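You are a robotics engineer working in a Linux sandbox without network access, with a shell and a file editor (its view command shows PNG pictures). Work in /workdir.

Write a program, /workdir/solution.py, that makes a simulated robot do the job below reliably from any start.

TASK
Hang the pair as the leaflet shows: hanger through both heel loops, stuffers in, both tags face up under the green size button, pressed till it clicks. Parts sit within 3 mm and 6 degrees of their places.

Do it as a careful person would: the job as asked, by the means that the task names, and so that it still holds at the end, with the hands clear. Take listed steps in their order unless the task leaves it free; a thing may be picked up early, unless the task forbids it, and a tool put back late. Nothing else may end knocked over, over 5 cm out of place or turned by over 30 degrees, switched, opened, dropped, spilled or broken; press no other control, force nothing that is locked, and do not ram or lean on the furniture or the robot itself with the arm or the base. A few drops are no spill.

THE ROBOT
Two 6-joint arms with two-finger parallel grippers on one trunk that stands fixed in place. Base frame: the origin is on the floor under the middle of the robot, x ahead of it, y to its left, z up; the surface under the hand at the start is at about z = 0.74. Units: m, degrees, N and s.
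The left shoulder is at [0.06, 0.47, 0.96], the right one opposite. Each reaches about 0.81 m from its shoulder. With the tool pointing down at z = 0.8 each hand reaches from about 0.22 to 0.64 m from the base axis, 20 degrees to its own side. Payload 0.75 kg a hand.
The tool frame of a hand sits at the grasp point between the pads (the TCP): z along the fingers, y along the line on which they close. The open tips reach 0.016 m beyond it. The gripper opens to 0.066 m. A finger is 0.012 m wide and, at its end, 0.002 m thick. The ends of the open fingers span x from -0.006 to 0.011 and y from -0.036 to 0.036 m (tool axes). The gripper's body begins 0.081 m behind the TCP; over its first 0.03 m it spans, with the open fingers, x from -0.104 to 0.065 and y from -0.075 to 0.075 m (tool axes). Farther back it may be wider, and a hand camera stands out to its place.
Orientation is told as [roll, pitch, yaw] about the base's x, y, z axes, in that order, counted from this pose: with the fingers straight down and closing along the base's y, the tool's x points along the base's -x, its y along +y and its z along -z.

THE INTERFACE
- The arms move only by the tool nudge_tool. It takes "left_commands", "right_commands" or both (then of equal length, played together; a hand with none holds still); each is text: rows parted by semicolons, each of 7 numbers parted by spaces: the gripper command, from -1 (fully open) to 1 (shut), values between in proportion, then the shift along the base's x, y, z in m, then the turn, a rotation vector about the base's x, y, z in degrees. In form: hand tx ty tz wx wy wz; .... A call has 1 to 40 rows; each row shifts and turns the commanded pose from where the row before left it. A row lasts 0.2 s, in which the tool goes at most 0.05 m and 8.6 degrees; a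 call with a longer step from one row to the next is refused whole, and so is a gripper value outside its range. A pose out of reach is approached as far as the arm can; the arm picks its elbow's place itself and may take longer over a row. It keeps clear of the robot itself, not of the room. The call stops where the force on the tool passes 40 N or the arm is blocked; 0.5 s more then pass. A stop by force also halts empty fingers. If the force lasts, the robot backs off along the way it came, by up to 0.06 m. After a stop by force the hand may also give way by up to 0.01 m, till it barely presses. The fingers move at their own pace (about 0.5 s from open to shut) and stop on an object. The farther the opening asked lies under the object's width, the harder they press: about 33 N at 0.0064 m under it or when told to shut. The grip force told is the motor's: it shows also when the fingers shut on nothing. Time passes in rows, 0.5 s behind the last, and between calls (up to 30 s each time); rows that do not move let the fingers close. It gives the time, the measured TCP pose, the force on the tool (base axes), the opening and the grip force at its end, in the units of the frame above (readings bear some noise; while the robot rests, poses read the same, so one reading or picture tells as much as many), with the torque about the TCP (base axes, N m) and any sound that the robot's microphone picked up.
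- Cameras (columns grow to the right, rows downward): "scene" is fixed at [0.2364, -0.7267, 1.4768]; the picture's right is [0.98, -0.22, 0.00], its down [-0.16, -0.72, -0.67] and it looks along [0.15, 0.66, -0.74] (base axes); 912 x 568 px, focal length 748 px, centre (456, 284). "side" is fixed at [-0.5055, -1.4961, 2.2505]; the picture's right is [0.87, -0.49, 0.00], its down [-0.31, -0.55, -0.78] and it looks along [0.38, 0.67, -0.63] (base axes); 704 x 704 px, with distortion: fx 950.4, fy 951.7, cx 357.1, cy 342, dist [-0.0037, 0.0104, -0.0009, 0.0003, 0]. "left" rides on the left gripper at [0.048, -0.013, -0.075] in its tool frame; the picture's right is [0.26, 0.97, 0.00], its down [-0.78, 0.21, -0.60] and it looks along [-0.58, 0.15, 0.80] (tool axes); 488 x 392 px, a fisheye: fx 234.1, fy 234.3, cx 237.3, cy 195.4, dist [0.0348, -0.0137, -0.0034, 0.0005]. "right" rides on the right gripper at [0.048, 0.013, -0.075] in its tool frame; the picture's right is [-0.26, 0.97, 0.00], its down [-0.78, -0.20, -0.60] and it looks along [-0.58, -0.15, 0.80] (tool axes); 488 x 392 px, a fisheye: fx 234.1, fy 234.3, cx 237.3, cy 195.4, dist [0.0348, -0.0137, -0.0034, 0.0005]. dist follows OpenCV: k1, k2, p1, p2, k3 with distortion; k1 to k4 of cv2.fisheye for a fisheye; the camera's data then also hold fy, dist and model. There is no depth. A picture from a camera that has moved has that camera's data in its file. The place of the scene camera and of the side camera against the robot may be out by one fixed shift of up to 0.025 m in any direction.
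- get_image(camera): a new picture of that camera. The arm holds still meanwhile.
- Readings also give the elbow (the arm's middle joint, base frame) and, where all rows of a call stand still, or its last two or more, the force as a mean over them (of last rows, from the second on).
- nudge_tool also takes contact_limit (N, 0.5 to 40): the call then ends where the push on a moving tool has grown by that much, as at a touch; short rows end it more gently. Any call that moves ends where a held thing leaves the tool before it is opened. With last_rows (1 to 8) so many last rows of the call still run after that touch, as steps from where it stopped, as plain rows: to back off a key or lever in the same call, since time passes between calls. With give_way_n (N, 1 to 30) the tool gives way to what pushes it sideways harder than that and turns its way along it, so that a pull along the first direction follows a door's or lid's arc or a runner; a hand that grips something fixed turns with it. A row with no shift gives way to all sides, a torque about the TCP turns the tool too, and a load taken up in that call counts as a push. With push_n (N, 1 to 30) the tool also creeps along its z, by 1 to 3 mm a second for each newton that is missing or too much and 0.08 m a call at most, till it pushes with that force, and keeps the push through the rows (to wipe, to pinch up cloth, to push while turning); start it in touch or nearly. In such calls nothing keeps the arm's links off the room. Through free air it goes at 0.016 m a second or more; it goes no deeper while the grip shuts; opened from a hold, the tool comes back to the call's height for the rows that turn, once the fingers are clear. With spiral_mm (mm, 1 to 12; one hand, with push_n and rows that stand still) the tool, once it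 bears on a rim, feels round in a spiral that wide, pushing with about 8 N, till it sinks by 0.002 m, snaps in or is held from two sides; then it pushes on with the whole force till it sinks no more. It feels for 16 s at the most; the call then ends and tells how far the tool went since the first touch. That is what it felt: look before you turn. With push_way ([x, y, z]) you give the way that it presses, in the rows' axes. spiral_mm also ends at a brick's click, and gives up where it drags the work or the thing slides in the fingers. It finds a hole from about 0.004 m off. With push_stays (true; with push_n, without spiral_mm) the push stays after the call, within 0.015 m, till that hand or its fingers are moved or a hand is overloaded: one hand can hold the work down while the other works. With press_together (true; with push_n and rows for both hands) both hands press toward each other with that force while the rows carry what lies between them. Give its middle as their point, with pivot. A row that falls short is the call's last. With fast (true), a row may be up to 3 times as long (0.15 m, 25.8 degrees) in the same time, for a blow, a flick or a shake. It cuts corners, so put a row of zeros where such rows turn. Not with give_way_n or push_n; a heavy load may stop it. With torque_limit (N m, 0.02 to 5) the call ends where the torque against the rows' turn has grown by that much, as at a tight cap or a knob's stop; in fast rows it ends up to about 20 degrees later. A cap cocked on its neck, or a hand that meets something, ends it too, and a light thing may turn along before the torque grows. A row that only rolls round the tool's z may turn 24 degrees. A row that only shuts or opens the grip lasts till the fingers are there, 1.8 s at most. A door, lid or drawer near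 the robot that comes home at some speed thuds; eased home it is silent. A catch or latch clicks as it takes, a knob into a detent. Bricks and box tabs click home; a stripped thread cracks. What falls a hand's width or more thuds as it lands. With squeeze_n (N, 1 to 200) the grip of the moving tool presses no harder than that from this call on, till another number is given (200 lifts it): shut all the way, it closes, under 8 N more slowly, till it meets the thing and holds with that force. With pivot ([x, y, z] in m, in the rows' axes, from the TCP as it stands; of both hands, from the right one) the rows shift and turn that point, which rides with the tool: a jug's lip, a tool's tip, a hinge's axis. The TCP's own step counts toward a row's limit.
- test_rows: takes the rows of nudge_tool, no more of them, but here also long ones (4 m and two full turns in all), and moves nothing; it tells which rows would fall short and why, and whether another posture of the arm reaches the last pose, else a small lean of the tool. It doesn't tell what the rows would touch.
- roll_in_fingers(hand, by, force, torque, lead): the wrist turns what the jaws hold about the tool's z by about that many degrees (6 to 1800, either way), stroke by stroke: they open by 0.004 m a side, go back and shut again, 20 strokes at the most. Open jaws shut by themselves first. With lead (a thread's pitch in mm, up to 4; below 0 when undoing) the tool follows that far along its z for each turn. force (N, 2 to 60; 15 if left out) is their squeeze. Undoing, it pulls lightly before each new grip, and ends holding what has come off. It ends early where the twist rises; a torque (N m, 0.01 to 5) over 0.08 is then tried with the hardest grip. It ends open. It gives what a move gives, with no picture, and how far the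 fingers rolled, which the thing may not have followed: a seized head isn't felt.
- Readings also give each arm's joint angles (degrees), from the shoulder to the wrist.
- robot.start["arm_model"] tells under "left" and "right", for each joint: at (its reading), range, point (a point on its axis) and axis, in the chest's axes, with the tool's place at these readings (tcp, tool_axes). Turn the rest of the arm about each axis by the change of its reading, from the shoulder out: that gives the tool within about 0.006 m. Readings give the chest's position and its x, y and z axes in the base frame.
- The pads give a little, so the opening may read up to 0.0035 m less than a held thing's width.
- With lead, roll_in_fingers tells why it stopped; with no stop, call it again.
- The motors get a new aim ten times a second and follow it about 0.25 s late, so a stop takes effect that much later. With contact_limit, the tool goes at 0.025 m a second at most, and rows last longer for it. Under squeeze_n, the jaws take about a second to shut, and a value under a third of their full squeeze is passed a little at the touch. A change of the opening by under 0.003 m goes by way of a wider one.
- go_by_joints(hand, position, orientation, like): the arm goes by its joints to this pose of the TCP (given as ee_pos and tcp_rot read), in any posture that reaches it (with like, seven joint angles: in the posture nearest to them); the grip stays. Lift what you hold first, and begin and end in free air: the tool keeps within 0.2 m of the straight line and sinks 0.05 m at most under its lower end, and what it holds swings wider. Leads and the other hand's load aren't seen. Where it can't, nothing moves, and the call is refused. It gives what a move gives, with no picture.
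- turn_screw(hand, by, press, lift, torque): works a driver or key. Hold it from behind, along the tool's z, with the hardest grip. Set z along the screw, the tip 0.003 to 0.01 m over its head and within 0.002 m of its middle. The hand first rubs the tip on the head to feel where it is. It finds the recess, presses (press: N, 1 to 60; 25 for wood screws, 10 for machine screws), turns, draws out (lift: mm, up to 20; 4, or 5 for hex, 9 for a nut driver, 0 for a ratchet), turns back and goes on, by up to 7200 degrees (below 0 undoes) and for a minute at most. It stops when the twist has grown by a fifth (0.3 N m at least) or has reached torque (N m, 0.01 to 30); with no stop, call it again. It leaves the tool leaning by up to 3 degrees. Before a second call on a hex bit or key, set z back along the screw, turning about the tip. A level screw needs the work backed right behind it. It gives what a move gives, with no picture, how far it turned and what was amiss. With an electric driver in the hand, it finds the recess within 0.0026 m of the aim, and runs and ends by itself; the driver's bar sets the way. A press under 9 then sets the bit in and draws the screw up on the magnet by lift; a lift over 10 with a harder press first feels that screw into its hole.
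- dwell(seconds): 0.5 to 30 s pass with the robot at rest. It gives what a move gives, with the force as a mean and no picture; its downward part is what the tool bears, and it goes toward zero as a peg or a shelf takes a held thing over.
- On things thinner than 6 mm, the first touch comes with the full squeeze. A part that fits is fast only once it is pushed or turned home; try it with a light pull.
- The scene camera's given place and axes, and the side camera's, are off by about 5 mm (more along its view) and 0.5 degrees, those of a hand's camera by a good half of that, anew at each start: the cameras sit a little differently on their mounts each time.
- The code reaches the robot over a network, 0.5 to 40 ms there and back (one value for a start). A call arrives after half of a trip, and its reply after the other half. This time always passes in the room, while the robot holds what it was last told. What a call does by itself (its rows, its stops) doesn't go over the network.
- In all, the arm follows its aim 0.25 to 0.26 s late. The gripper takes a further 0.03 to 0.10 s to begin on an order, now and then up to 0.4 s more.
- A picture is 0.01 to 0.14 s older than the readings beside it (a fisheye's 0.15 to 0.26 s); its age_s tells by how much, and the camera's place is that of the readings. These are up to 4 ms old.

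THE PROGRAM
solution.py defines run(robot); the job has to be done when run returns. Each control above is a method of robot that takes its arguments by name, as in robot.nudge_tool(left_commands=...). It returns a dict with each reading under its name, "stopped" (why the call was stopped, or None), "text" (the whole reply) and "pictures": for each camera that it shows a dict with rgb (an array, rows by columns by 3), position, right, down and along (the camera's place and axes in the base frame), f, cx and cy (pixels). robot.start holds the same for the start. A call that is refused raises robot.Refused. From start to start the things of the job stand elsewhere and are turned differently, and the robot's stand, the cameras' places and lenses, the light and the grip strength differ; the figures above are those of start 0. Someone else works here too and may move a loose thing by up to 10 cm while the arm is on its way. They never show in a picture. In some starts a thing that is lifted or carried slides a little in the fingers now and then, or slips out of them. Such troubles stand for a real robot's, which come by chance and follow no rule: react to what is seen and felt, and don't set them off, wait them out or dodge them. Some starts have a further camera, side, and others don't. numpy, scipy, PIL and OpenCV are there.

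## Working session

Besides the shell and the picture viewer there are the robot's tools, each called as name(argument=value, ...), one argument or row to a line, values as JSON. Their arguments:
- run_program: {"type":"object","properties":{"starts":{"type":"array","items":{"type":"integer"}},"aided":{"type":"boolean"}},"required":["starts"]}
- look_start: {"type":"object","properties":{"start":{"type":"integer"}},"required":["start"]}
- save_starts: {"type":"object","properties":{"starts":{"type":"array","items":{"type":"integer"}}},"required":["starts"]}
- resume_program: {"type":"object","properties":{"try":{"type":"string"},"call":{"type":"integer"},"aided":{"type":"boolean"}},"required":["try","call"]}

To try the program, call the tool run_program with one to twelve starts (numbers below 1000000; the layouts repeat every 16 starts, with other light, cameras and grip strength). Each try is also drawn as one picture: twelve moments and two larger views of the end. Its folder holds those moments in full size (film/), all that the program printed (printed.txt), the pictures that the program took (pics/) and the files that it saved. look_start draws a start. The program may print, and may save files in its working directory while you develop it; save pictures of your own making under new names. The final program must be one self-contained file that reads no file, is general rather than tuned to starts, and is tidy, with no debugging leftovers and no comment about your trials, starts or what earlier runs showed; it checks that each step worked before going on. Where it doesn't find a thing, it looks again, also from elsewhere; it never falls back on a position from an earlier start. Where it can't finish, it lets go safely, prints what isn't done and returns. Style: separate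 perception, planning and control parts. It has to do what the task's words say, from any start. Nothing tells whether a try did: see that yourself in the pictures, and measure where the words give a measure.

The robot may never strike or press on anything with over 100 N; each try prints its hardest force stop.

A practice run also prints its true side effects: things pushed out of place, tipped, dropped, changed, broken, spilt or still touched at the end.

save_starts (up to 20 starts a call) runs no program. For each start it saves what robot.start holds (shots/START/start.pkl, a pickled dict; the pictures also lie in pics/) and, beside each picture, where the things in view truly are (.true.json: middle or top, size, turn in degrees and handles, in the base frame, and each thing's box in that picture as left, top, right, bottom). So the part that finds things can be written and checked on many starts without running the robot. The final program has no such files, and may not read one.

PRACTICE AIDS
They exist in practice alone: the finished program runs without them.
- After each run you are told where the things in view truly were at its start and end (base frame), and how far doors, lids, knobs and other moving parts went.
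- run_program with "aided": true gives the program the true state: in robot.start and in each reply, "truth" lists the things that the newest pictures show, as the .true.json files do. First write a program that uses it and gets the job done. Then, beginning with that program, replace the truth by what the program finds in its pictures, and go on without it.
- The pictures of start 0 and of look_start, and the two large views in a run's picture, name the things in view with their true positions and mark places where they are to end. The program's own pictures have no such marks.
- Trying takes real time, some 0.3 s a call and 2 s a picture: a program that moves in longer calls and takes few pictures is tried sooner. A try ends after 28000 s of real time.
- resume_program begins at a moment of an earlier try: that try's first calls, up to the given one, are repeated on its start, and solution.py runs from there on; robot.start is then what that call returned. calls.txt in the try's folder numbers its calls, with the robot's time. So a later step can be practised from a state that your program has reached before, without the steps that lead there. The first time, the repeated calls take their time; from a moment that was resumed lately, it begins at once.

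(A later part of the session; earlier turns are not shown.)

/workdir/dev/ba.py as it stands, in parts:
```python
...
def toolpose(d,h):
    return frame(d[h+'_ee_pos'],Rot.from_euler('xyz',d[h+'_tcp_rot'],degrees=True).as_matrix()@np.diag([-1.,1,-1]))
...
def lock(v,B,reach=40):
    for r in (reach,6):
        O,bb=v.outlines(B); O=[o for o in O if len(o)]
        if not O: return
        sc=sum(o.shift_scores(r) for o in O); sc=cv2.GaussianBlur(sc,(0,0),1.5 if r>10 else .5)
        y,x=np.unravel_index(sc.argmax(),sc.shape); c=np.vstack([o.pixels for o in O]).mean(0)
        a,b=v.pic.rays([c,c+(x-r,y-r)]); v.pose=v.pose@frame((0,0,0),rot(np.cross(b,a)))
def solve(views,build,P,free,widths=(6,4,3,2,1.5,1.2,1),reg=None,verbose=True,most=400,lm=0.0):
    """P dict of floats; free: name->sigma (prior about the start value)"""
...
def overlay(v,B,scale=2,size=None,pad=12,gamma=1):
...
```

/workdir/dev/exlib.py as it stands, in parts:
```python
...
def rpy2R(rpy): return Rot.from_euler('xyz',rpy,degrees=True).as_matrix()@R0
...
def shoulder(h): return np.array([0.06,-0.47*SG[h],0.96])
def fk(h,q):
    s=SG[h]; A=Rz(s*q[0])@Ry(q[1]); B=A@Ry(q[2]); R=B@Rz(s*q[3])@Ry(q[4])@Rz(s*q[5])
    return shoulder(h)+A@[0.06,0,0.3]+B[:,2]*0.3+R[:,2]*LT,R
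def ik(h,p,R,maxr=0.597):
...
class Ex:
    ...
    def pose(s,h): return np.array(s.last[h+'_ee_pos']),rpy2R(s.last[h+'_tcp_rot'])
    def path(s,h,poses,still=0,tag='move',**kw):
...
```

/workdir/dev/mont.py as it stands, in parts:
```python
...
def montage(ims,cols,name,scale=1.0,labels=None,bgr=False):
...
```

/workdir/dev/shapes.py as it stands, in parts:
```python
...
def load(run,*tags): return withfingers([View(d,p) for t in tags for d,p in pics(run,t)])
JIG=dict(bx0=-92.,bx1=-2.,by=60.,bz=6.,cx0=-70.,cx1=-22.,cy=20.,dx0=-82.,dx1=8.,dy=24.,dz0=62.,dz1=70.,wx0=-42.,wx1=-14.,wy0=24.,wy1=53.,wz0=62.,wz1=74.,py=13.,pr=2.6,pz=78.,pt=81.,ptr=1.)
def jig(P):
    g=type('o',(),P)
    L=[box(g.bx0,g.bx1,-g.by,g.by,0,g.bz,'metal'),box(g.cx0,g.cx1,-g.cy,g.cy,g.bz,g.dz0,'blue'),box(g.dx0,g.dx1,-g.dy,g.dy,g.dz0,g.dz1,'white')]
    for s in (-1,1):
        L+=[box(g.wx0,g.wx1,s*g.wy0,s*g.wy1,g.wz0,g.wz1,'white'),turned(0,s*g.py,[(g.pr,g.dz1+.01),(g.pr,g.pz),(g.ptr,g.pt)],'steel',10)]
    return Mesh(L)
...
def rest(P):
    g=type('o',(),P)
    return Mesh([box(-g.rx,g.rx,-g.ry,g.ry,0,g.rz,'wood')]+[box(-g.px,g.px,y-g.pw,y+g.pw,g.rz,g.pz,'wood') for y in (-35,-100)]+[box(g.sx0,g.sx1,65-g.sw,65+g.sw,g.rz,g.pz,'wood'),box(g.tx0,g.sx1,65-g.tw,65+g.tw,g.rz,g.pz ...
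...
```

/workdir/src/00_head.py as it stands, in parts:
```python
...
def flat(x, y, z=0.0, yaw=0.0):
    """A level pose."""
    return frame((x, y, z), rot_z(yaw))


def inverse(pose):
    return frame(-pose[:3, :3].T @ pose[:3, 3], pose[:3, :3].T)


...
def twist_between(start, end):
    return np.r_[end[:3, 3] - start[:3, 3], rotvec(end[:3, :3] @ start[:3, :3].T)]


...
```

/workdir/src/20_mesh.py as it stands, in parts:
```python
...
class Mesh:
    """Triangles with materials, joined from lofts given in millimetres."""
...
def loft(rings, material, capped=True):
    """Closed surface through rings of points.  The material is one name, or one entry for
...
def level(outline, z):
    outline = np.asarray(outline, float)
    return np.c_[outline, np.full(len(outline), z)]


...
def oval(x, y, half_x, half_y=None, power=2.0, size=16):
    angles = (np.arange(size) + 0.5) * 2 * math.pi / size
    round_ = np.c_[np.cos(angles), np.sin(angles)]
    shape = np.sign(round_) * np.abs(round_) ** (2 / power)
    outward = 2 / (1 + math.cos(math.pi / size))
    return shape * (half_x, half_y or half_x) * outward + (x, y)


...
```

View /workdir/v/m.png

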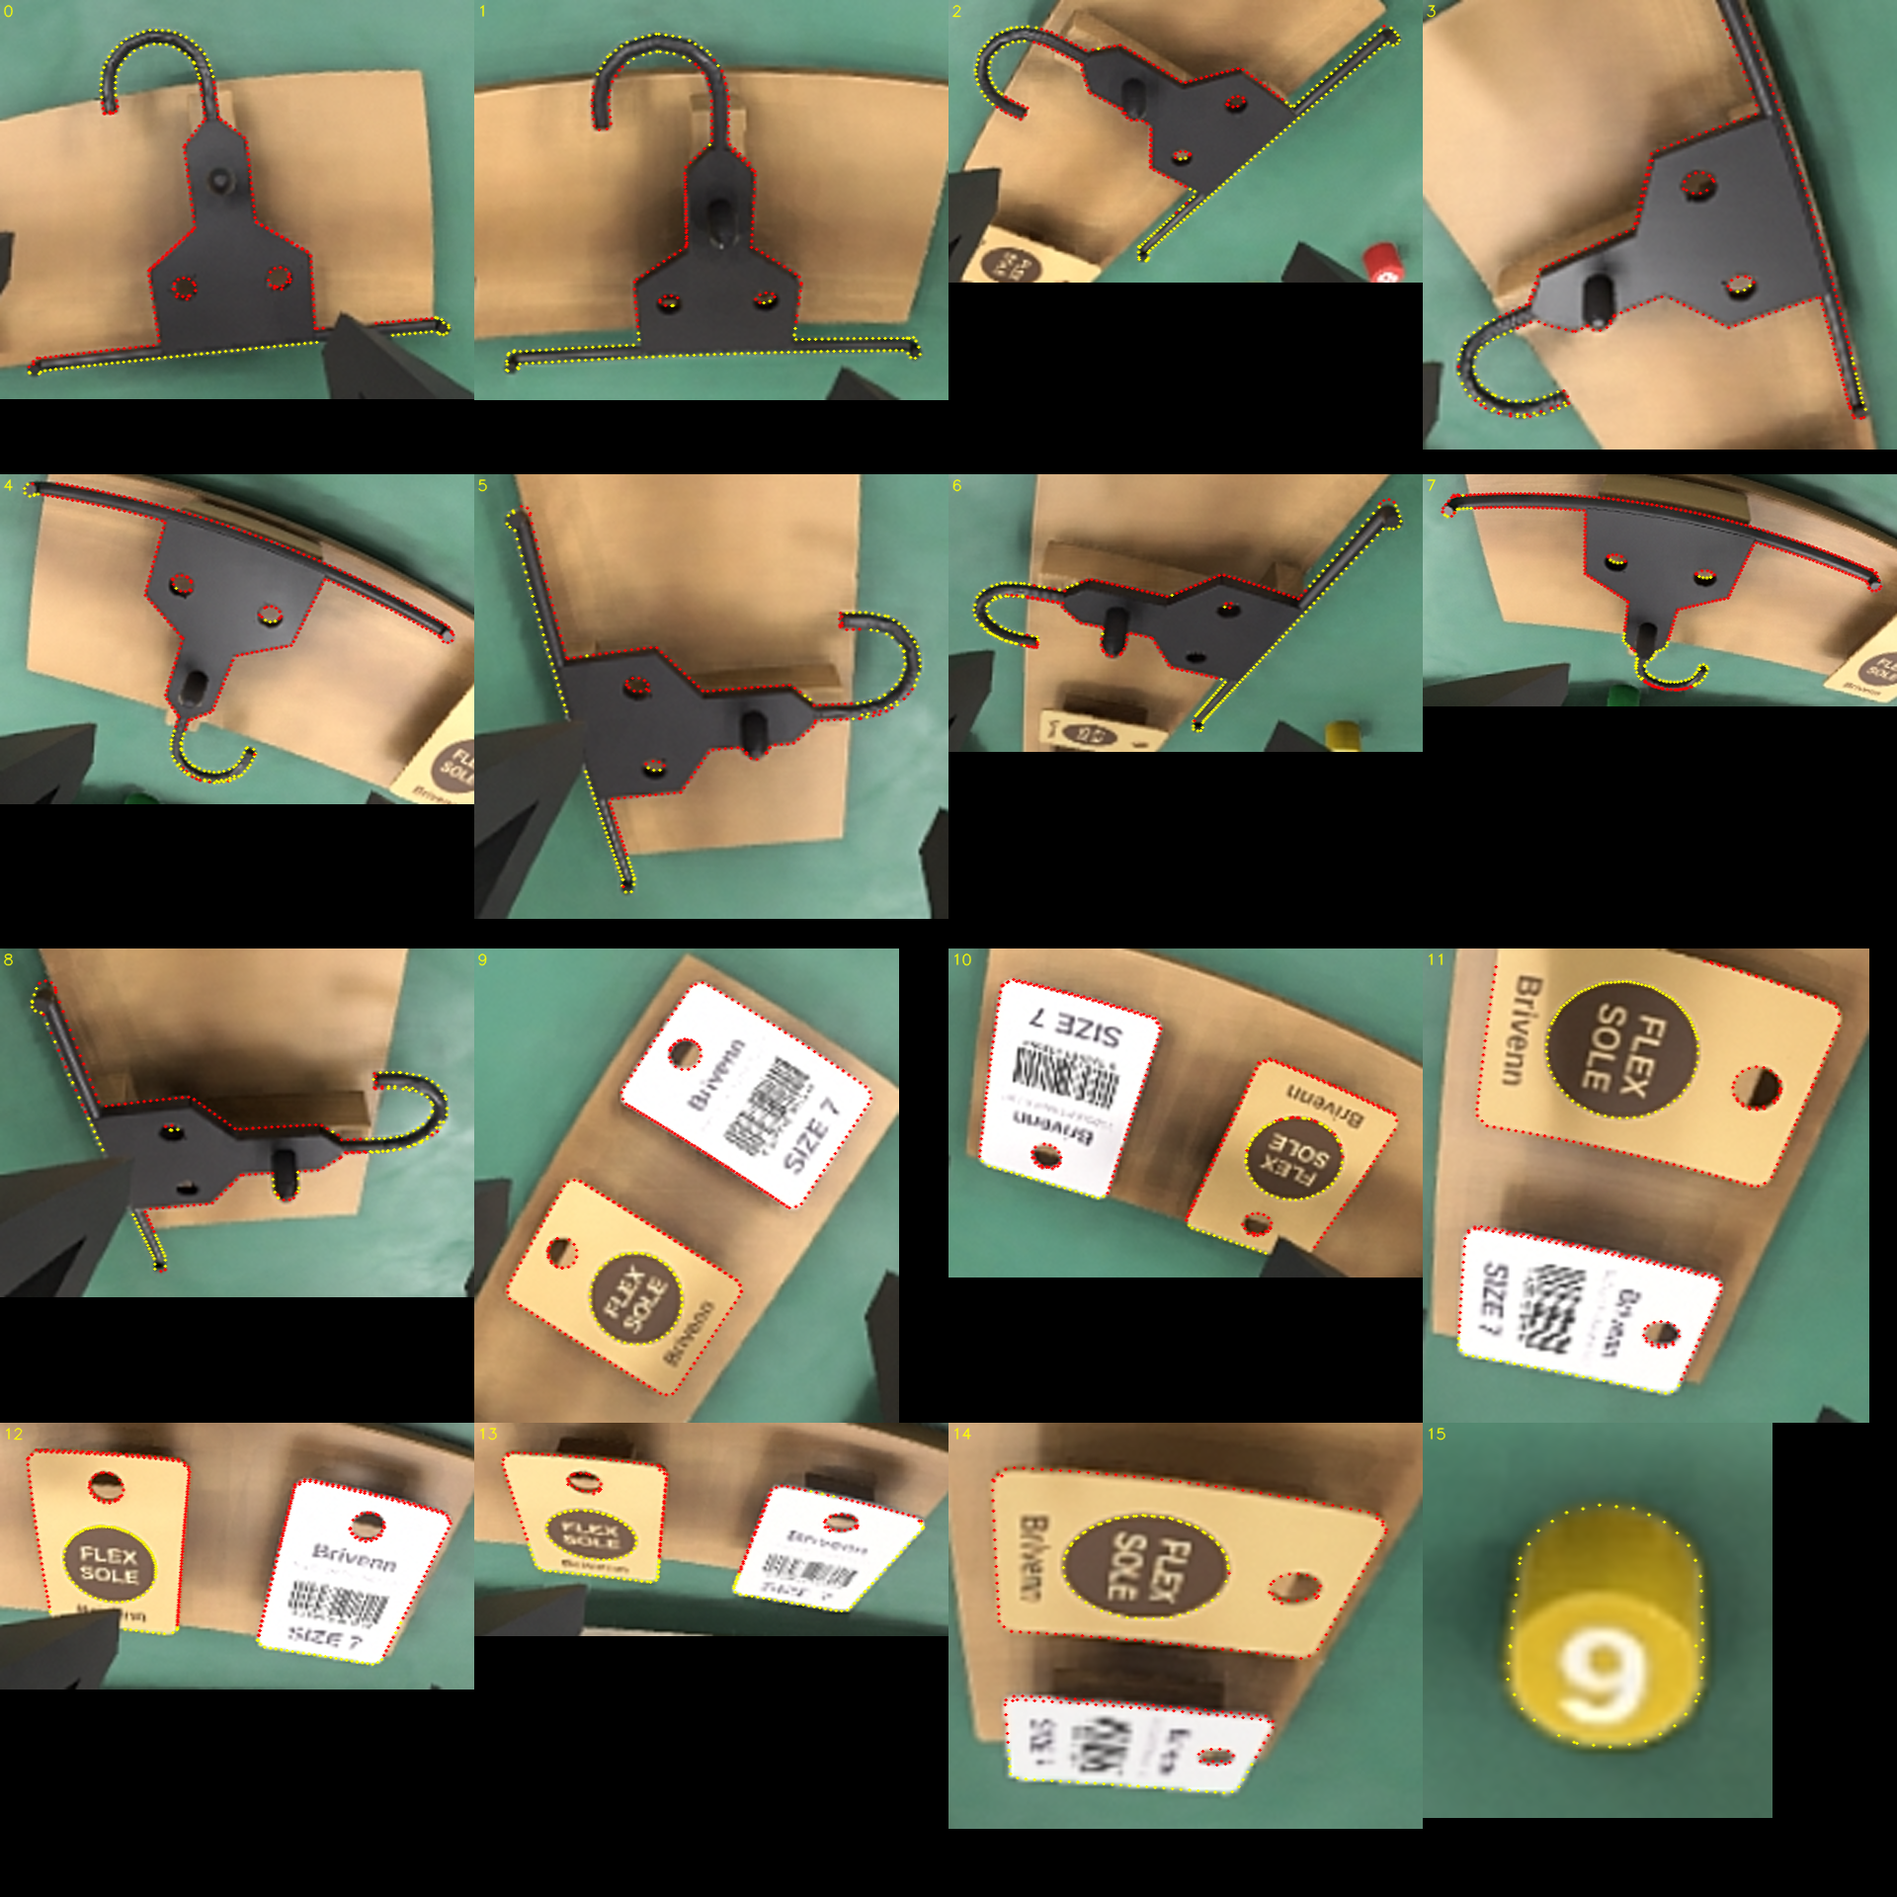

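```bash
cd /workdir && cat > dev/aerr.py <<'E'
from shapes import *
import exlib as X, frest
def dq(v):
    T=v.pose@inverse(v.mount); h=v.cam; R=toolpose(v.d,h)
    q0=X.ik(h,R[:3,3],R[:3,:3],0.61); q1=X.ik(h,T[:3,3],T[:3,:3],0.62) if np.linalg.norm(T[:3,3]-X.LT*T[:3,2]-X.shoulder(h))<.605 else None
    return q0,(q1-q0 if q1 is not None else None)
if __name__=='__main__':
  np.set_printoptions(suppress=True,linewidth=200,precision=2)
  views=load('005_start0','hanger','tags','button'); P,poses=pickle.load(open('v/rest.pkl','rb'))
  for v,p in zip(views,poses):
    v.pose=p; q,e=dq(v); c=X.ik(v.cam,*v.d['cmd'][v.cam],0.61); print(q.round(0),e,(q-c))
  v1=load('006_start1','c'); P=dict(JIG); P.update(bz=5.5,cx0=-72,cx1=-18,cy=19.5,dx0=-82.5,dx1=6.8,dz0=62.5,dz1=70.2,wx0=-41.3,wx1=-15.4,wy0=25,wy1=50.3,wz0=62.7,wz1=74.7,pz=79,pt=82,X=395.,Y=-55.,A=0.)
  build=lambda P:[(jig(P),flat(P['X']*MM,P['Y']*MM,TABLE_Z,P['A']*DEG))]
  montage([overlay(v,build(P),size=480,pad=60) for v in v1[::10]],4,'v/m.png')
E
python dev/aerr.py
```

```text
[ 28.  18. 117.   6.  62.  -4.] [ 0.22 -1.59  2.36  2.43 -4.49 -3.22] [-0.37 -1.58 -0.01  0.86  1.11 -0.72]
[ 41.   1. 140. -19.  32.  33.] [ 1.02 -1.57  1.54  2.49 -3.59 -2.53] [-0.55 -2.27 -0.    2.32  1.24 -2.71]
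[ 25.  -2. 146.  27.  24. -75.] [ 0.61 -1.8   1.94  2.28 -3.71 -3.2 ] [-0.65 -1.75 -0.75 -0.08  3.24 -0.3 ]
[  20.    8.  132.   24.   47. -133.] [ 0.43 -1.69  2.14  1.92 -4.03 -3.  ] [-0.08 -0.74 -1.63 -1.53  3.71  1.67]
[  30.   17.  118.    5.   64. -153.] [ 0.66 -1.58  2.24  1.88 -4.31 -2.66] [ 0.12 -0.31 -1.65 -0.65  3.33  1.08]
[ 42.  13. 124. -14.  57. 118.] [ 0.94 -1.61  2.    2.21 -4.28 -2.31] [ 0.62 -1.73  0.22 -0.87  1.09  0.89]
[   4.   12.  141.   58.   47. -141.] [-0.31 -1.34  2.39  2.36 -3.95 -4.74] [-0.42 -1.32 -1.   -3.01  2.49  3.21]
[  24.   30.  106.   12.   81. -169.] None [ 0.29 -0.5  -0.97 -0.58  2.43  0.95]
[ 52.  26. 111. -22.  77. 134.] [ 0.97 -1.38  1.88  2.54 -4.29 -2.41] [ 0.47 -1.03 -0.08 -0.75  1.13  0.11]
[ 48.   6. 133.   8.  25. 143.] [ 1.81 -1.55  1.58 -0.09 -4.35  0.25] [ 0.95 -1.38 -0.79 -4.84  2.28  5.56]
[ 55.  13. 125. -16.  32.  63.] [ 1.2  -1.22  1.37  1.79 -4.16 -1.72] [-0.21 -1.71  0.43  0.51  0.27 -0.76]
[ 42.  15. 124.  29.  35. -79.] [ 1.   -1.18  1.33  2.23 -3.61 -2.65] [-0.74 -0.62 -0.91  0.51  2.74 -0.95]
[  43.   30.   98.   14.   72. -153.] [ 0.86 -1.38  1.98  1.96 -4.42 -2.71] [ 0.16 -0.01 -1.72 -1.21  3.01  1.14]
[  37.   45.   77.   21.   97. -156.] [ 0.54 -1.7   2.91  1.98 -5.03 -3.37] [ 0.34  0.1  -1.   -0.57  2.48  0.99]
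[  24.   13.  139.   79.   41. -147.] [ 0.77 -1.37  2.06  3.42 -3.9  -4.68] [-0.37 -1.42 -1.14 -4.86  1.93  4.87]
[  44.   -8.  149.    2.   42. -150.] [-3.64 -0.86 -1.29  0.96  3.85 -5.65] [ 0.66 -4.04 -2.53 -1.01  7.62  1.76]
[  40.   20.  117.  -17.   30. -155.] [ 1.02 -1.25  1.53  0.05 -3.32 -0.3 ] [ 0.64 -2.21 -1.65  0.55  5.18 -0.33]
[ 41.  20. 117. -30.  27.  56.] [ 0.71 -0.84  0.71  2.53 -2.46 -3.07] [-0.11 -2.77 -0.22  3.13  1.63 -3.7 ]
```

View /workdir/v/m.png

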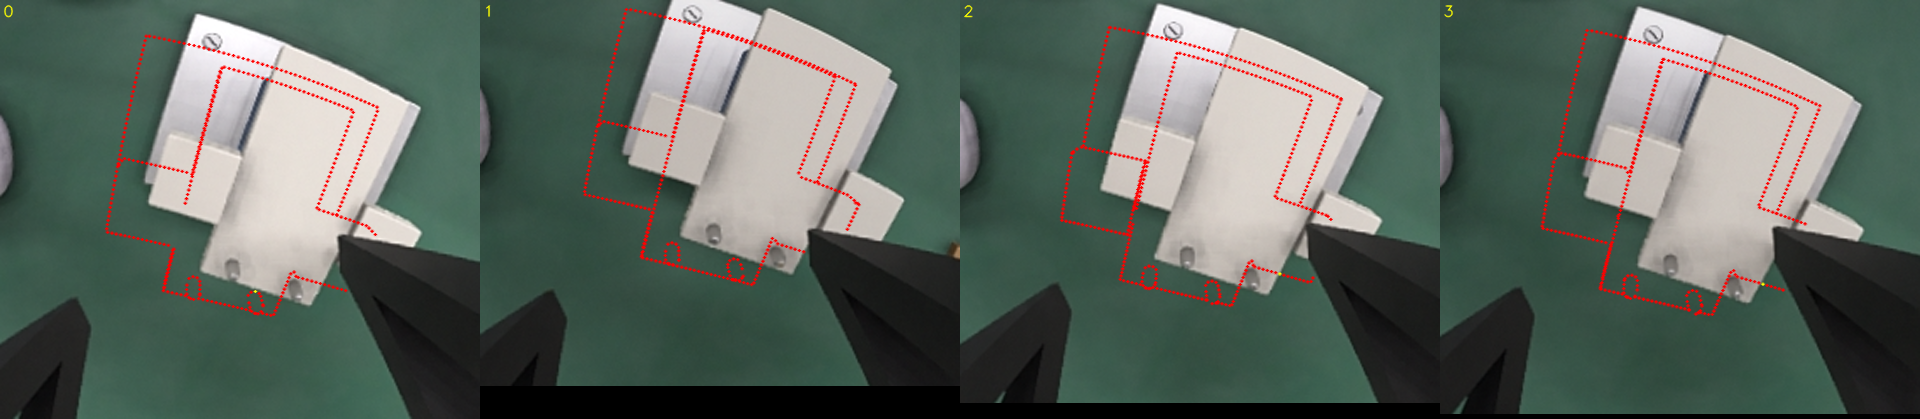

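```bash
cd /workdir && cat > /tmp/a.py <<'E'
import sys; sys.path.insert(0,'dev')
from aerr import *
np.set_printoptions(suppress=True,linewidth=200,precision=2)
v1=load('006_start1','c'); P=dict(JIG); P.update(bz=5.5,cx0=-72,cx1=-18,cy=19.5,dx0=-82.5,dx1=6.8,dz0=62.5,dz1=70.2,wx0=-41.3,wx1=-15.4,wy0=25,wy1=50.3,wz0=62.7,wz1=74.7,pz=79,pt=82,X=395.,Y=-45.,A=0.)
build=lambda P:[(jig(P),flat(P['X']*MM,P['Y']*MM,TABLE_Z,P['A']*DEG))]
for v in v1: lock(v,build(P))
solve(v1,build,P,dict(X=10,Y=10,A=5),(8,6,4,2,1.5,1,1))
E0=None
for v in v1:
    q,e=dq(v); c=X.ik(v.cam,*v.d['cmd'][v.cam],0.61); T=v.pose@inverse(v.mount); R=toolpose(v.d,v.cam)
    E=twist_between(R,T)*np.repeat([1e3,1/DEG],3)
    if E0 is None: E0=E; print(q,e,E)
    print((np.array(v.d['cmd']['right'][0])*1e3-[370,-70,880]).round(1),(R[:3,3]*1e3-[370,-70,880]).round(1),'true-read',E-E0,'q-c',q-c)
E
python /tmp/a.py
```

```text
w 8 n 11103 weight 0.56 rms 3.63
w 6 n 10412 weight 0.66 rms 0.76
w 4 n 10436 weight 0.66 rms 0.57
w 2 n 10453 weight 0.64 rms 0.48
w 1.5 n 10440 weight 0.63 rms 0.44
w 1 n 10437 weight 0.60 rms 0.37
w 1 n 10460 weight 0.60 rms 0.36
[52.36 33.98 74.24  0.18 71.93 23.01] [ 0.39  1.01 -1.67 -1.37  1.73  0.95] [ 1.6   0.17 -0.49 -1.65 -0.4  -0.16]
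[-0. -0.  0.] [-4.  -2.2  1.8] true-read [0. 0. 0. 0. 0. 0.] q-c [ 0.14 -0.86  1.16  0.18 -0.15  0.78]
[0. 0. 6.] [-3.2 -1.9  4.1] true-read [ 0.1   1.42  0.04  0.13 -0.22 -0.05] q-c [ 0.11 -0.39  1.06  0.12 -0.4   0.27]
[ 0.  0. 12.] [-3.1 -3.   5.8] true-read [-0.17  0.94 -0.08  0.09 -0.12 -0.09] q-c [ 0.04  0.02  1.2   0.08 -0.5   0.11]
[ 0.  0. 12.] [-2.9 -2.8  8. ] true-read [-0.3   0.79  0.12  0.06 -0.15 -0.09] q-c [0.02 0.01 0.78 0.12 0.02 0.08]
[0. 0. 6.] [-1.2 -0.2  7.7] true-read [-0.13  0.53  0.27 -0.02 -0.19 -0.06] q-c [ 0.06 -0.32  0.22  0.1   0.06  0.13]
[0. 0. 0.] [-1.   0.2  4. ] true-read [-0.7   0.33  0.42 -0.05 -0.42 -0.2 ] q-c [ 0.08 -0.6   0.26  0.07 -0.01  0.15]
[ 0.  0. -6.] [-1.  -0.4 -2.3] true-read [-0.31  0.71  0.31  0.05 -0.23 -0.13] q-c [ 0.03 -0.68  0.47  0.07 -0.14  0.11]
[ 0.  0. -6.] [-1.6 -1.3 -5.8] true-read [-0.15  0.89  0.06  0.12 -0.24 -0.08] q-c [ 0.03 -0.5   0.86  0.06 -0.48  0.11]
[0. 0. 0.] [-2.9 -3.  -5.6] true-read [-0.19  0.81  0.07  0.13 -0.26  0.  ] q-c [-0.   -0.04  1.2   0.14 -0.57  0.15]
[6. 0. 0.] [ 2.6 -1.9  0.6] true-read [-0.59  0.41  0.24  0.05 -0.33 -0.13] q-c [ 0.12 -0.73  1.18  0.14 -0.39  0.18]
[12.  0.  0.] [ 9.2 -1.7  0. ] true-read [-0.22 -0.06  0.16  0.06 -0.08 -0.18] q-c [ 0.07 -0.6   1.07  0.14 -0.41  0.13]
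[12.  0.  0.] [12.  -1.6 -0.3] true-read [-0.48 -0.34  0.51  0.01 -0.21 -0.22] q-c [-0.16 -0.2   0.42  0.14 -0.16 -0.1 ]
[6. 0. 0.] [ 6.4 -2.1 -5.7] true-read [-0.42  0.02  0.37  0.08 -0.29 -0.15] q-c [-0.21  0.6   0.07  0.07  0.05 -0.23]
[0. 0. 0.] [ -0.9  -2.3 -12.3] true-read [ 0.17 -0.22  0.19  0.09 -0.1  -0.05] q-c [-0.13  1.31  0.15  0.12 -0.11 -0.17]
[-6.  0.  0.] [ -7.   -3.5 -15.4] true-read [-0.04  0.54 -0.21  0.18 -0.08 -0.01] q-c [-0.19  1.65  0.2   0.1  -0.05 -0.23]
[-6.  0.  0.] [ -9.6  -3.7 -15. ] true-read [ 0.61  1.25 -0.94  0.1   0.27 -0.22] q-c [ 0.03  1.28  0.78  0.11 -0.26 -0.02]
[0. 0. 0.] [ -4.9  -3.5 -11. ] true-read [-0.48  0.58 -0.52  0.1  -0.06 -0.04] q-c [ 0.16  0.48  1.37  0.09 -0.59  0.23]
[0. 6. 0.] [-1.8  1.7 -2.9] true-read [-0.23  0.32 -0.2  -0.07 -0.1   0.07] q-c [-0.16 -0.44  1.37  0.06 -0.52 -0.08]
[ 0. 12.  0.] [-0.6  8.4  0.3] true-read [ 0.42  0.18 -0.03  0.09 -0.23  0.04] q-c [-0.24 -0.66  1.12  0.14 -0.41 -0.28]
[ 0. 12.  0.] [-1.5 11.4 -0.9] true-read [ 0.8   0.74  0.36  0.19 -0.24  0.14] q-c [ 0.06 -0.1   0.36  0.08 -0.07  0.04]
[0. 6. 0.] [-1.9  5.8 -7.4] true-read [ 0.2   0.91  0.1   0.14 -0.16  0.06] q-c [ 0.13  0.89 -0.11  0.08  0.16  0.2 ]
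[0. 0. 0.] [ -3.6  -2.  -15.8] true-read [ 0.08  0.97 -0.14  0.1  -0.04 -0.06] q-c [ 0.15  1.59  0.36  0.1  -0.16  0.21]
[ 0. -6.  0.] [ -3.3  -6.7 -15.1] true-read [-0.41  0.   -0.66  0.55 -0.19  0.31] q-c [ 0.21  1.79 -0.11  0.09  0.12  0.28]
[ 0. -6.  0.] [ -2.8 -10.9 -14.5] true-read [-0.74  0.36 -0.36  0.2  -0.09 -0.02] q-c [-0.13  1.16  0.9   0.08 -0.26 -0.06]
[0. 0. 0.] [-1.6 -4.1 -7. ] true-read [-0.39  0.12 -0.06  0.11 -0.18 -0.02] q-c [-0.19  0.2   1.06  0.12 -0.44 -0.23]
[0. 0. 0.] [-2.  -2.3 -5.8] true-read [-0.18  0.41 -0.01  0.15 -0.22 -0.14] q-c [-0.15  0.19  0.83  0.45 -0.43  0.21]
[0. 0. 0.] [-2.  -2.1 -5.5] true-read [ 0.01  0.63 -0.03  0.01 -0.14 -0.03] q-c [-0.14  0.11  0.91  0.46 -0.56 -0.68]
[0. 0. 0.] [-2.1 -2.2 -5.5] true-read [-0.01  0.48 -0.02  0.1  -0.15 -0.3 ] q-c [-0.13  0.1   0.94  0.44 -0.56  0.03]
[0. 0. 0.] [ -2.7  -2.1 -15.8] true-read [-0.07 -0.31 -0.55  0.4  -0.49  0.31] q-c [ 0.1   1.71  0.15 -0.03 -0.03  0.19]
[0. 0. 0.] [-1.6 -4.   0.3] true-read [-0.27  0.89  0.22  0.09 -0.13 -0.16] q-c [-0.33 -1.12  1.93  0.5  -1.14 -0.66]
[0. 0. 0.] [-1.8 -1.2 -8. ] true-read [-0.07  0.7   1.03 -0.05 -0.31 -0.07] q-c [ 0.03  0.7   0.37  0.12 -0.25 -0.01]
[0. 0. 0.] [-2.6 -2.8 -1.2] true-read [-0.7   0.04 -1.33  0.1  -0.3  -0.08] q-c [ 0.03 -0.71  1.51  0.01 -0.8   0.13]
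[0. 0. 0.] [ -1.4  -3.  -16. ] true-read [-0.22 -0.   -0.36  0.31 -0.35  0.23] q-c [-0.32  1.79  0.03  0.64  0.07 -0.7 ]
[0. 0. 0.] [ -4.2  -3.8 -11.4] true-read [-0.18  0.43 -0.34  0.06 -0.14  0.01] q-c [ 0.18  0.47  1.47 -0.18 -0.79  0.24]
[0. 0. 0.] [ -4.1  -4.1 -10.4] true-read [ 0.01  1.05 -0.07  0.27 -0.19 -0.01] q-c [ 0.05  0.44  1.32  0.09 -0.5   0.02]
[0. 0. 0.] [ -2.4  -4.5 -10.1] true-read [-0.3   0.49 -0.16  0.16 -0.17 -0.09] q-c [-0.15  0.47  1.2   0.14 -0.54 -0.3 ]
```

```bash
cd /workdir && python -c "import matplotlib; print(matplotlib.__version__)"; cat > dev/plot.py <<'E'
import numpy as np, cv2
COL=[(200,0,0),(0,150,0),(0,0,220),(200,120,0),(160,0,160),(0,150,150)]
def plot(series,title='',W=480,H=320,line=True):
    im=np.full((H,W,3),255,np.uint8); X=np.concatenate([s[0] for s in series]); Y=np.concatenate([s[1] for s in series])
    x0,x1,y0,y1=X.min(),X.max()+1e-9,Y.min(),Y.max()+1e-9
    f=lambda x,y:(int(40+(x-x0)/(x1-x0)*(W-50)),int(H-20-(y-y0)/(y1-y0)*(H-45)))
    for t in np.linspace(0,1,5):
        y=y0+t*(y1-y0); x=x0+t*(x1-x0); cv2.line(im,f(x0,y),f(x1,y),(225,225,225)); cv2.line(im,f(x,y0),f(x,y1),(225,225,225))
        cv2.putText(im,'%.2f'%y,(0,f(x0,y)[1]),0,.35,(0,0,0),1,16); cv2.putText(im,'%.2f'%x,(f(x,y0)[0]-22,H-5),0,.35,(0,0,0),1,16)
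    for k,s in enumerate(series):
        p=[f(x,y) for x,y in zip(s[0],s[1])]
        for a in p: cv2.circle(im,a,2,COL[k%6],-1,16)
        if line:
            for a,b in zip(p,p[1:]): cv2.line(im,a,b,COL[k%6],1,16)
    cv2.putText(im,title,(60,14),0,.45,(0,0,0),1,16); return im
E
cat > /tmp/a.py <<'E'
import sys; sys.path.insert(0,'dev')
import exlib as X, pickle, numpy as np
from plot import plot; from mont import montage
from scipy.spatial.transform import Rotation as Rot
L=[d for d in pickle.load(open('runs/006_start1/log.pkl','rb')) if d['tag'][0] in 'sr' and len(d['tag'])==2]
h='right'
def jac(q):
    p,R=X.fk(h,q); J=[]
    for k in range(6):
        a,B=X.fk(h,q+np.eye(6)[k]*1e-3); J.append(np.r_[a-p,Rot.from_matrix(B@R.T).as_rotvec()]/np.radians(1e-3))
    return np.array(J).T
Q=np.array([X.ik(h,np.array(d[h+'_ee_pos']),X.rpy2R(d[h+'_tcp_rot'])) for d in L]); C=np.array([X.ik(h,*d['cmd'][h]) for d in L])
T=np.array([jac(q).T@np.r_[d[h+'_contact_force'],d[h+'_moment']] for q,d in zip(Q,L)])
ims=[plot([(Q[:,j],C[:,j]-Q[:,j])],'joint %d: c-q vs q'%j,H=270) for j in range(6)]+[plot([(C[:,j]-Q[:,j],T[:,j])],'joint %d: tau vs c-q'%j,H=270) for j in range(6)]
montage(ims,3,'v/m.png')
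print(L[5]['text'])
E
python /tmp/a.py
```

```text
clock: 9.6
left_ee_pos: [0.3005, 0.5013, 1.0529]
left_tcp_rot: [-0.8, 0.6, -0.1]
left_contact_force: [10.1, 0.1, 1.5]
left_moment: [0.14, -0.23, 0.06]
left_finger_gap: 0.0657
left_gripper_force: 0.0
left_joint angles: [-8.0, -21.6, 0.0, 113.2, 0.7, 89.2, -8.1]
left_elbow: [0.0038, 0.4587, 1.2629]
right_ee_pos: [0.3664, -0.0722, 0.8845]
right_tcp_rot: [-0.1, 0.6, 29.8]
right_contact_force: [-10.8, -13.4, -2.5]
right_moment: [0.31, -0.22, -0.04]
right_finger_gap: 0.0658
right_gripper_force: 0.1
right_joint angles: [52.3, 34.2, 0.0, 73.3, 0.1, 73.1, 22.4]
right_elbow: [0.1944, -0.2972, 1.176]
right joints allow a turn about the tool's z of: [150.0, -190.0]
chest position: [-0.0002, 0.0001, 0.96]
chest axes: [[1.0, 0.0, 0.0], [0.0, 1.0, 0.0], [0.0, 0.0, 1.0]]Traceback (most recent call last):
  File "<string>", line 1, in <module>
    import matplotlib; print(matplotlib.__version__)
    ^^^^^^^^^^^^^^^^^
ModuleNotFoundError: No module named 'matplotlib'
```

View /workdir/v/m.png

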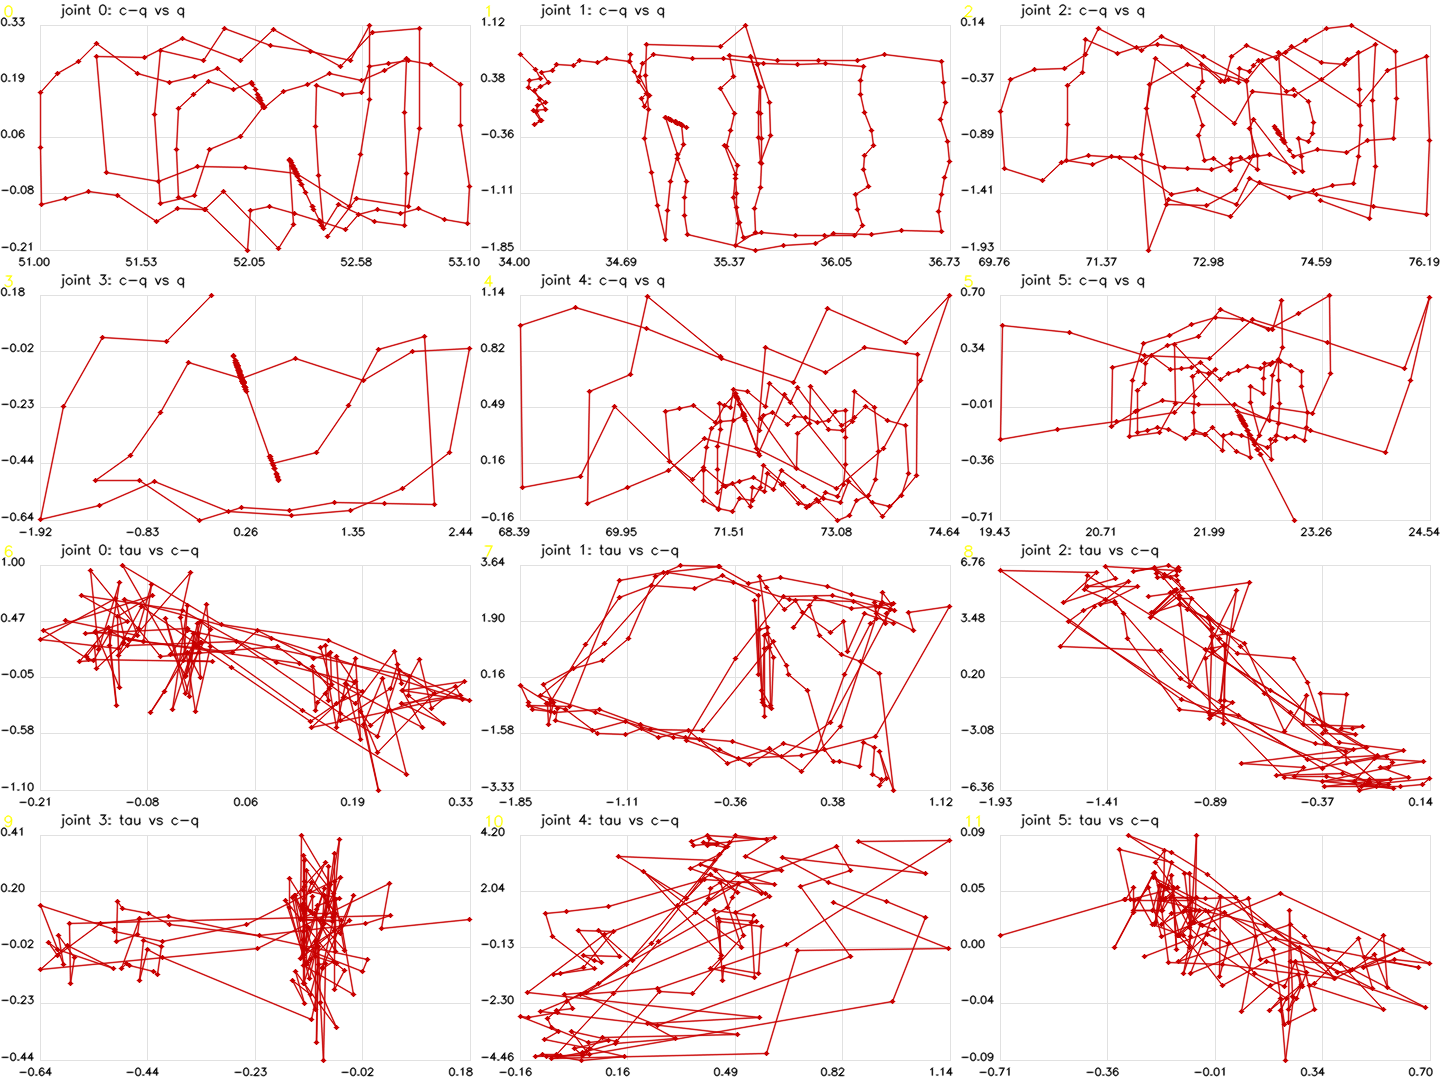

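```bash
cd /workdir && cat > dev/fshoe.py <<'E'
from shapes import *
N=28; TH=(np.arange(N))*2*math.pi/N
C=lambda ks:np.array([np.cos(k*TH) for k in ks]); Sn=lambda ks:np.array([np.sin(k*TH) for k in ks])
BX=np.vstack([C(range(4)),Sn((1,2))]); BY=np.vstack([Sn((1,2,3,4)),C(range(3))]); BZ=C(range(5))
# x0,x1(half len), half width, y2, z0,z1,z2
init=[(88,78,31,3,1.5,2,1.5),(89,83,35,3,8,2,1.5),(89,82,34,3,17,0,1),(86,76,33,3,28,-1,1),(72,62,30,3,41,-3,0),(56,45,27,1,51,-2,2),(48,36,23.5,0,60,1,5),(48,37,25,0,63,1,5),(48,33,21.5,0,66,1,5),(48,29,18,0,62,1,5),(48,30,20,0,20,0,0)]
P={}
for r,(x0,x1,w,y2,z0,z1,z2) in enumerate(init):
    for k,v in enumerate((x0,x1*1.05,0,-x1*.05,0,0)): P['x%d_%d'%(r,k)]=float(v)
    for k,v in enumerate((w*1.08,y2,w*.12,0,0,0,0)): P['y%d_%d'%(r,k)]=float(v)
    for k,v in enumerate((z0,z1,z2,0,0)): P['z%d_%d'%(r,k)]=float(v)
NR=len(init)
P.update(lz=74.,lr=8.5,lt=1.5,lw=5.,tx=9.,tz=50.)
def rings(P):
    return np.array([np.c_[np.array([P['x%d_%d'%(r,k)] for k in range(6)])@BX,np.array([P['y%d_%d'%(r,k)] for k in range(7)])@BY,np.array([P['z%d_%d'%(r,k)] for k in range(5)])@BZ] for r in range(NR)])
def rear(n,a,b,gap=1): 
    k=np.abs(np.arange(N)+.5-N/2); return [a if x<n else 'unknown' if x<n+gap else b for x in k]
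def shoe(P,side):
    R=rings(P)*(1,side,1); col=rear(10,'purple','cloth')
    body=loft(R,['unknown','sole','sole',rear(4,'purple','cloth',3),'cloth','cloth','cloth',col,col,col,rear(10,'lining','unknown'),'lining'])
    ring=lambda r,y:np.c_[oval(0,P['lz'],r,size=8)[:,0],np.full(8,y),oval(0,P['lz'],r,size=8)[:,1]]
    w=P['lw']; ri=P['lr']-P['lt']
    loop=loft([ring(ri,-w),ring(P['lr'],-w),ring(P['lr'],w),ring(ri,w)],'cloth',capped=False)
    z=P['lz']-P['lr']*.9
    tail=loft([level([(x-1.5,-w),(x+1.5,-w),(x+1.5,w),(x-1.5,w)],zz) for x,zz in ((P['tx'],P['tz']),(3,z))],'cloth')
    return Mesh([body,loop,tail])
def stuffer(P):
    return Mesh([loft([level(oval(0,0,P['sa']-d,P['sb']-d,P['sp'],20),z) for d,z in ((P['sd0'],0),(0,P['sz0']),(P['sdm'],P['sz1']),(P['sd1'],P['sz2']),(P['sd2'],64))],'pulp')])
P.update(sa=20.,sb=15.5,sp=2.5,sd0=2.,sz0=5.,sdm=0.,sz1=56.,sd1=1.5,sz2=61.5,sd2=5.)
def pose(x,y,a): return flat(x*MM,y*MM,TABLE_Z,(a+90)*DEG)@flat(-.082,0)
P.update(AX=340.,AY=-564.,AA=165.,BX=498.,BY=-72.,BA=-119.,SX=420.,SY=-301.,SA=109.,JX=360.,JY=-160.,JA=0.)
JP=dict(JIG); JP.update(bz=5.5,cx0=-72,cx1=-18,cy=19.5,dx0=-82.5,dx1=6.8,dz0=62.5,dz1=70.2,wx0=-41.3,wx1=-15.4,wy0=25,wy1=50.3,wz0=62.7,wz1=74.7,pz=79,pt=82)
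SIDE=(1,-1)
def build(P):
    return [(shoe(P,SIDE[0]),pose(P['AX'],P['AY'],P['AA'])),(shoe(P,SIDE[1]),pose(P['BX'],P['BY'],P['BA'])),(stuffer(P),flat(P['SX']*MM,P['SY']*MM,TABLE_Z,(P['SA']+90)*DEG))]
if __name__=='__main__':
    for t in json.load(open('shots/4/pics/000_scene.true.json')) if 0 else []: print(t)
    views=load('006_start4','shoeA','heelA','stuffer','shoeB')
    for v in views: lock(v,build(P))
    solve(views,build,P,{},(8,6,4),most=200)
    B=build(P)
    montage([overlay(v,B[:1],size=400) for v in views[:16]]+[overlay(v,B[2:],size=400) for v in views[16:19]]+[overlay(v,B[1:2],size=400) for v in views[19:]],5,'v/m.png')
    pickle.dump((P,[v.pose for v in views]),open('v/shoe0.pkl','wb'))
E
time python dev/fshoe.py; sed -n '/== 4 /,/== 5 /p' v/layouts.txt; ls shots/4 shots/4/pics
```

```text
w 8 n 5671 weight 0.53 rms 3.39
w 6 n 5700 weight 0.53 rms 2.45
w 4 n 5688 weight 0.49 rms 2.04
== 4 ['scene', 'right', 'left', 'side'] [0.3455, 0.0784, 0.9834] [0.3144, -0.1637, 1.0583] [-0.0001, 0.0001, 0.9599] [ 0.2097 -0.9926  1.3995] 623.0 None 234.1 (392, 488, 3)
    barcode tag [0.33, 0.067, 0.763] [0.04, 0.058, 0.001] -76.0
    green size button [0.253, -0.252, 0.748] [0.019, 0.019, 0.016] 40.0
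    kraft tag [0.314, 0.13, 0.763] [0.04, 0.058, 0.001] -76.0
    light blue trainer [0.34, -0.564, 0.782] [0.072, 0.181, 0.083] 165.0
    light blue trainer [0.498, -0.072, 0.782] [0.072, 0.181, 0.083] -119.0
    pulp stuffer [0.262, -0.032, 0.772] [0.031, 0.04, 0.064] -166.0
    pulp stuffer [0.42, -0.301, 0.772] [0.031, 0.04, 0.064] 109.0
    red size button [0.51, 0.18, 0.748] [0.019, 0.019, 0.016] -90.0
    studded hanger [0.282, 0.225, 0.771] [0.124, 0.092, 0.019] -76.0
    tag rest [0.306, 0.164, 0.751] [0.26, 0.08, 0.022] -76.0
    yellow size button [0.47, 0.12, 0.748] [0.019, 0.019, 0.016] -90.0
== 5 ['scene', 'right', 'left', 'side'] [0.4157, 0.2369, 1.0102] [0.3265, -0.1381, 1.0497] [-0.0001, 0.0001, 0.96] [ 0.3497 -0.6251  1.45  ] 712.0 None 234.1 (392, 488, 3)
shots/4:
pics
start.pkl

shots/4/pics:
000_left.json
000_left.png
000_left.true.json
000_right.json
000_right.png
000_right.true.json
000_scene.json
000_scene.png
000_scene.true.json
000_side.json
000_side.png
000_side.true.json
real	0m7.407s
user	0m4.933s
sys	0m2.391s
```

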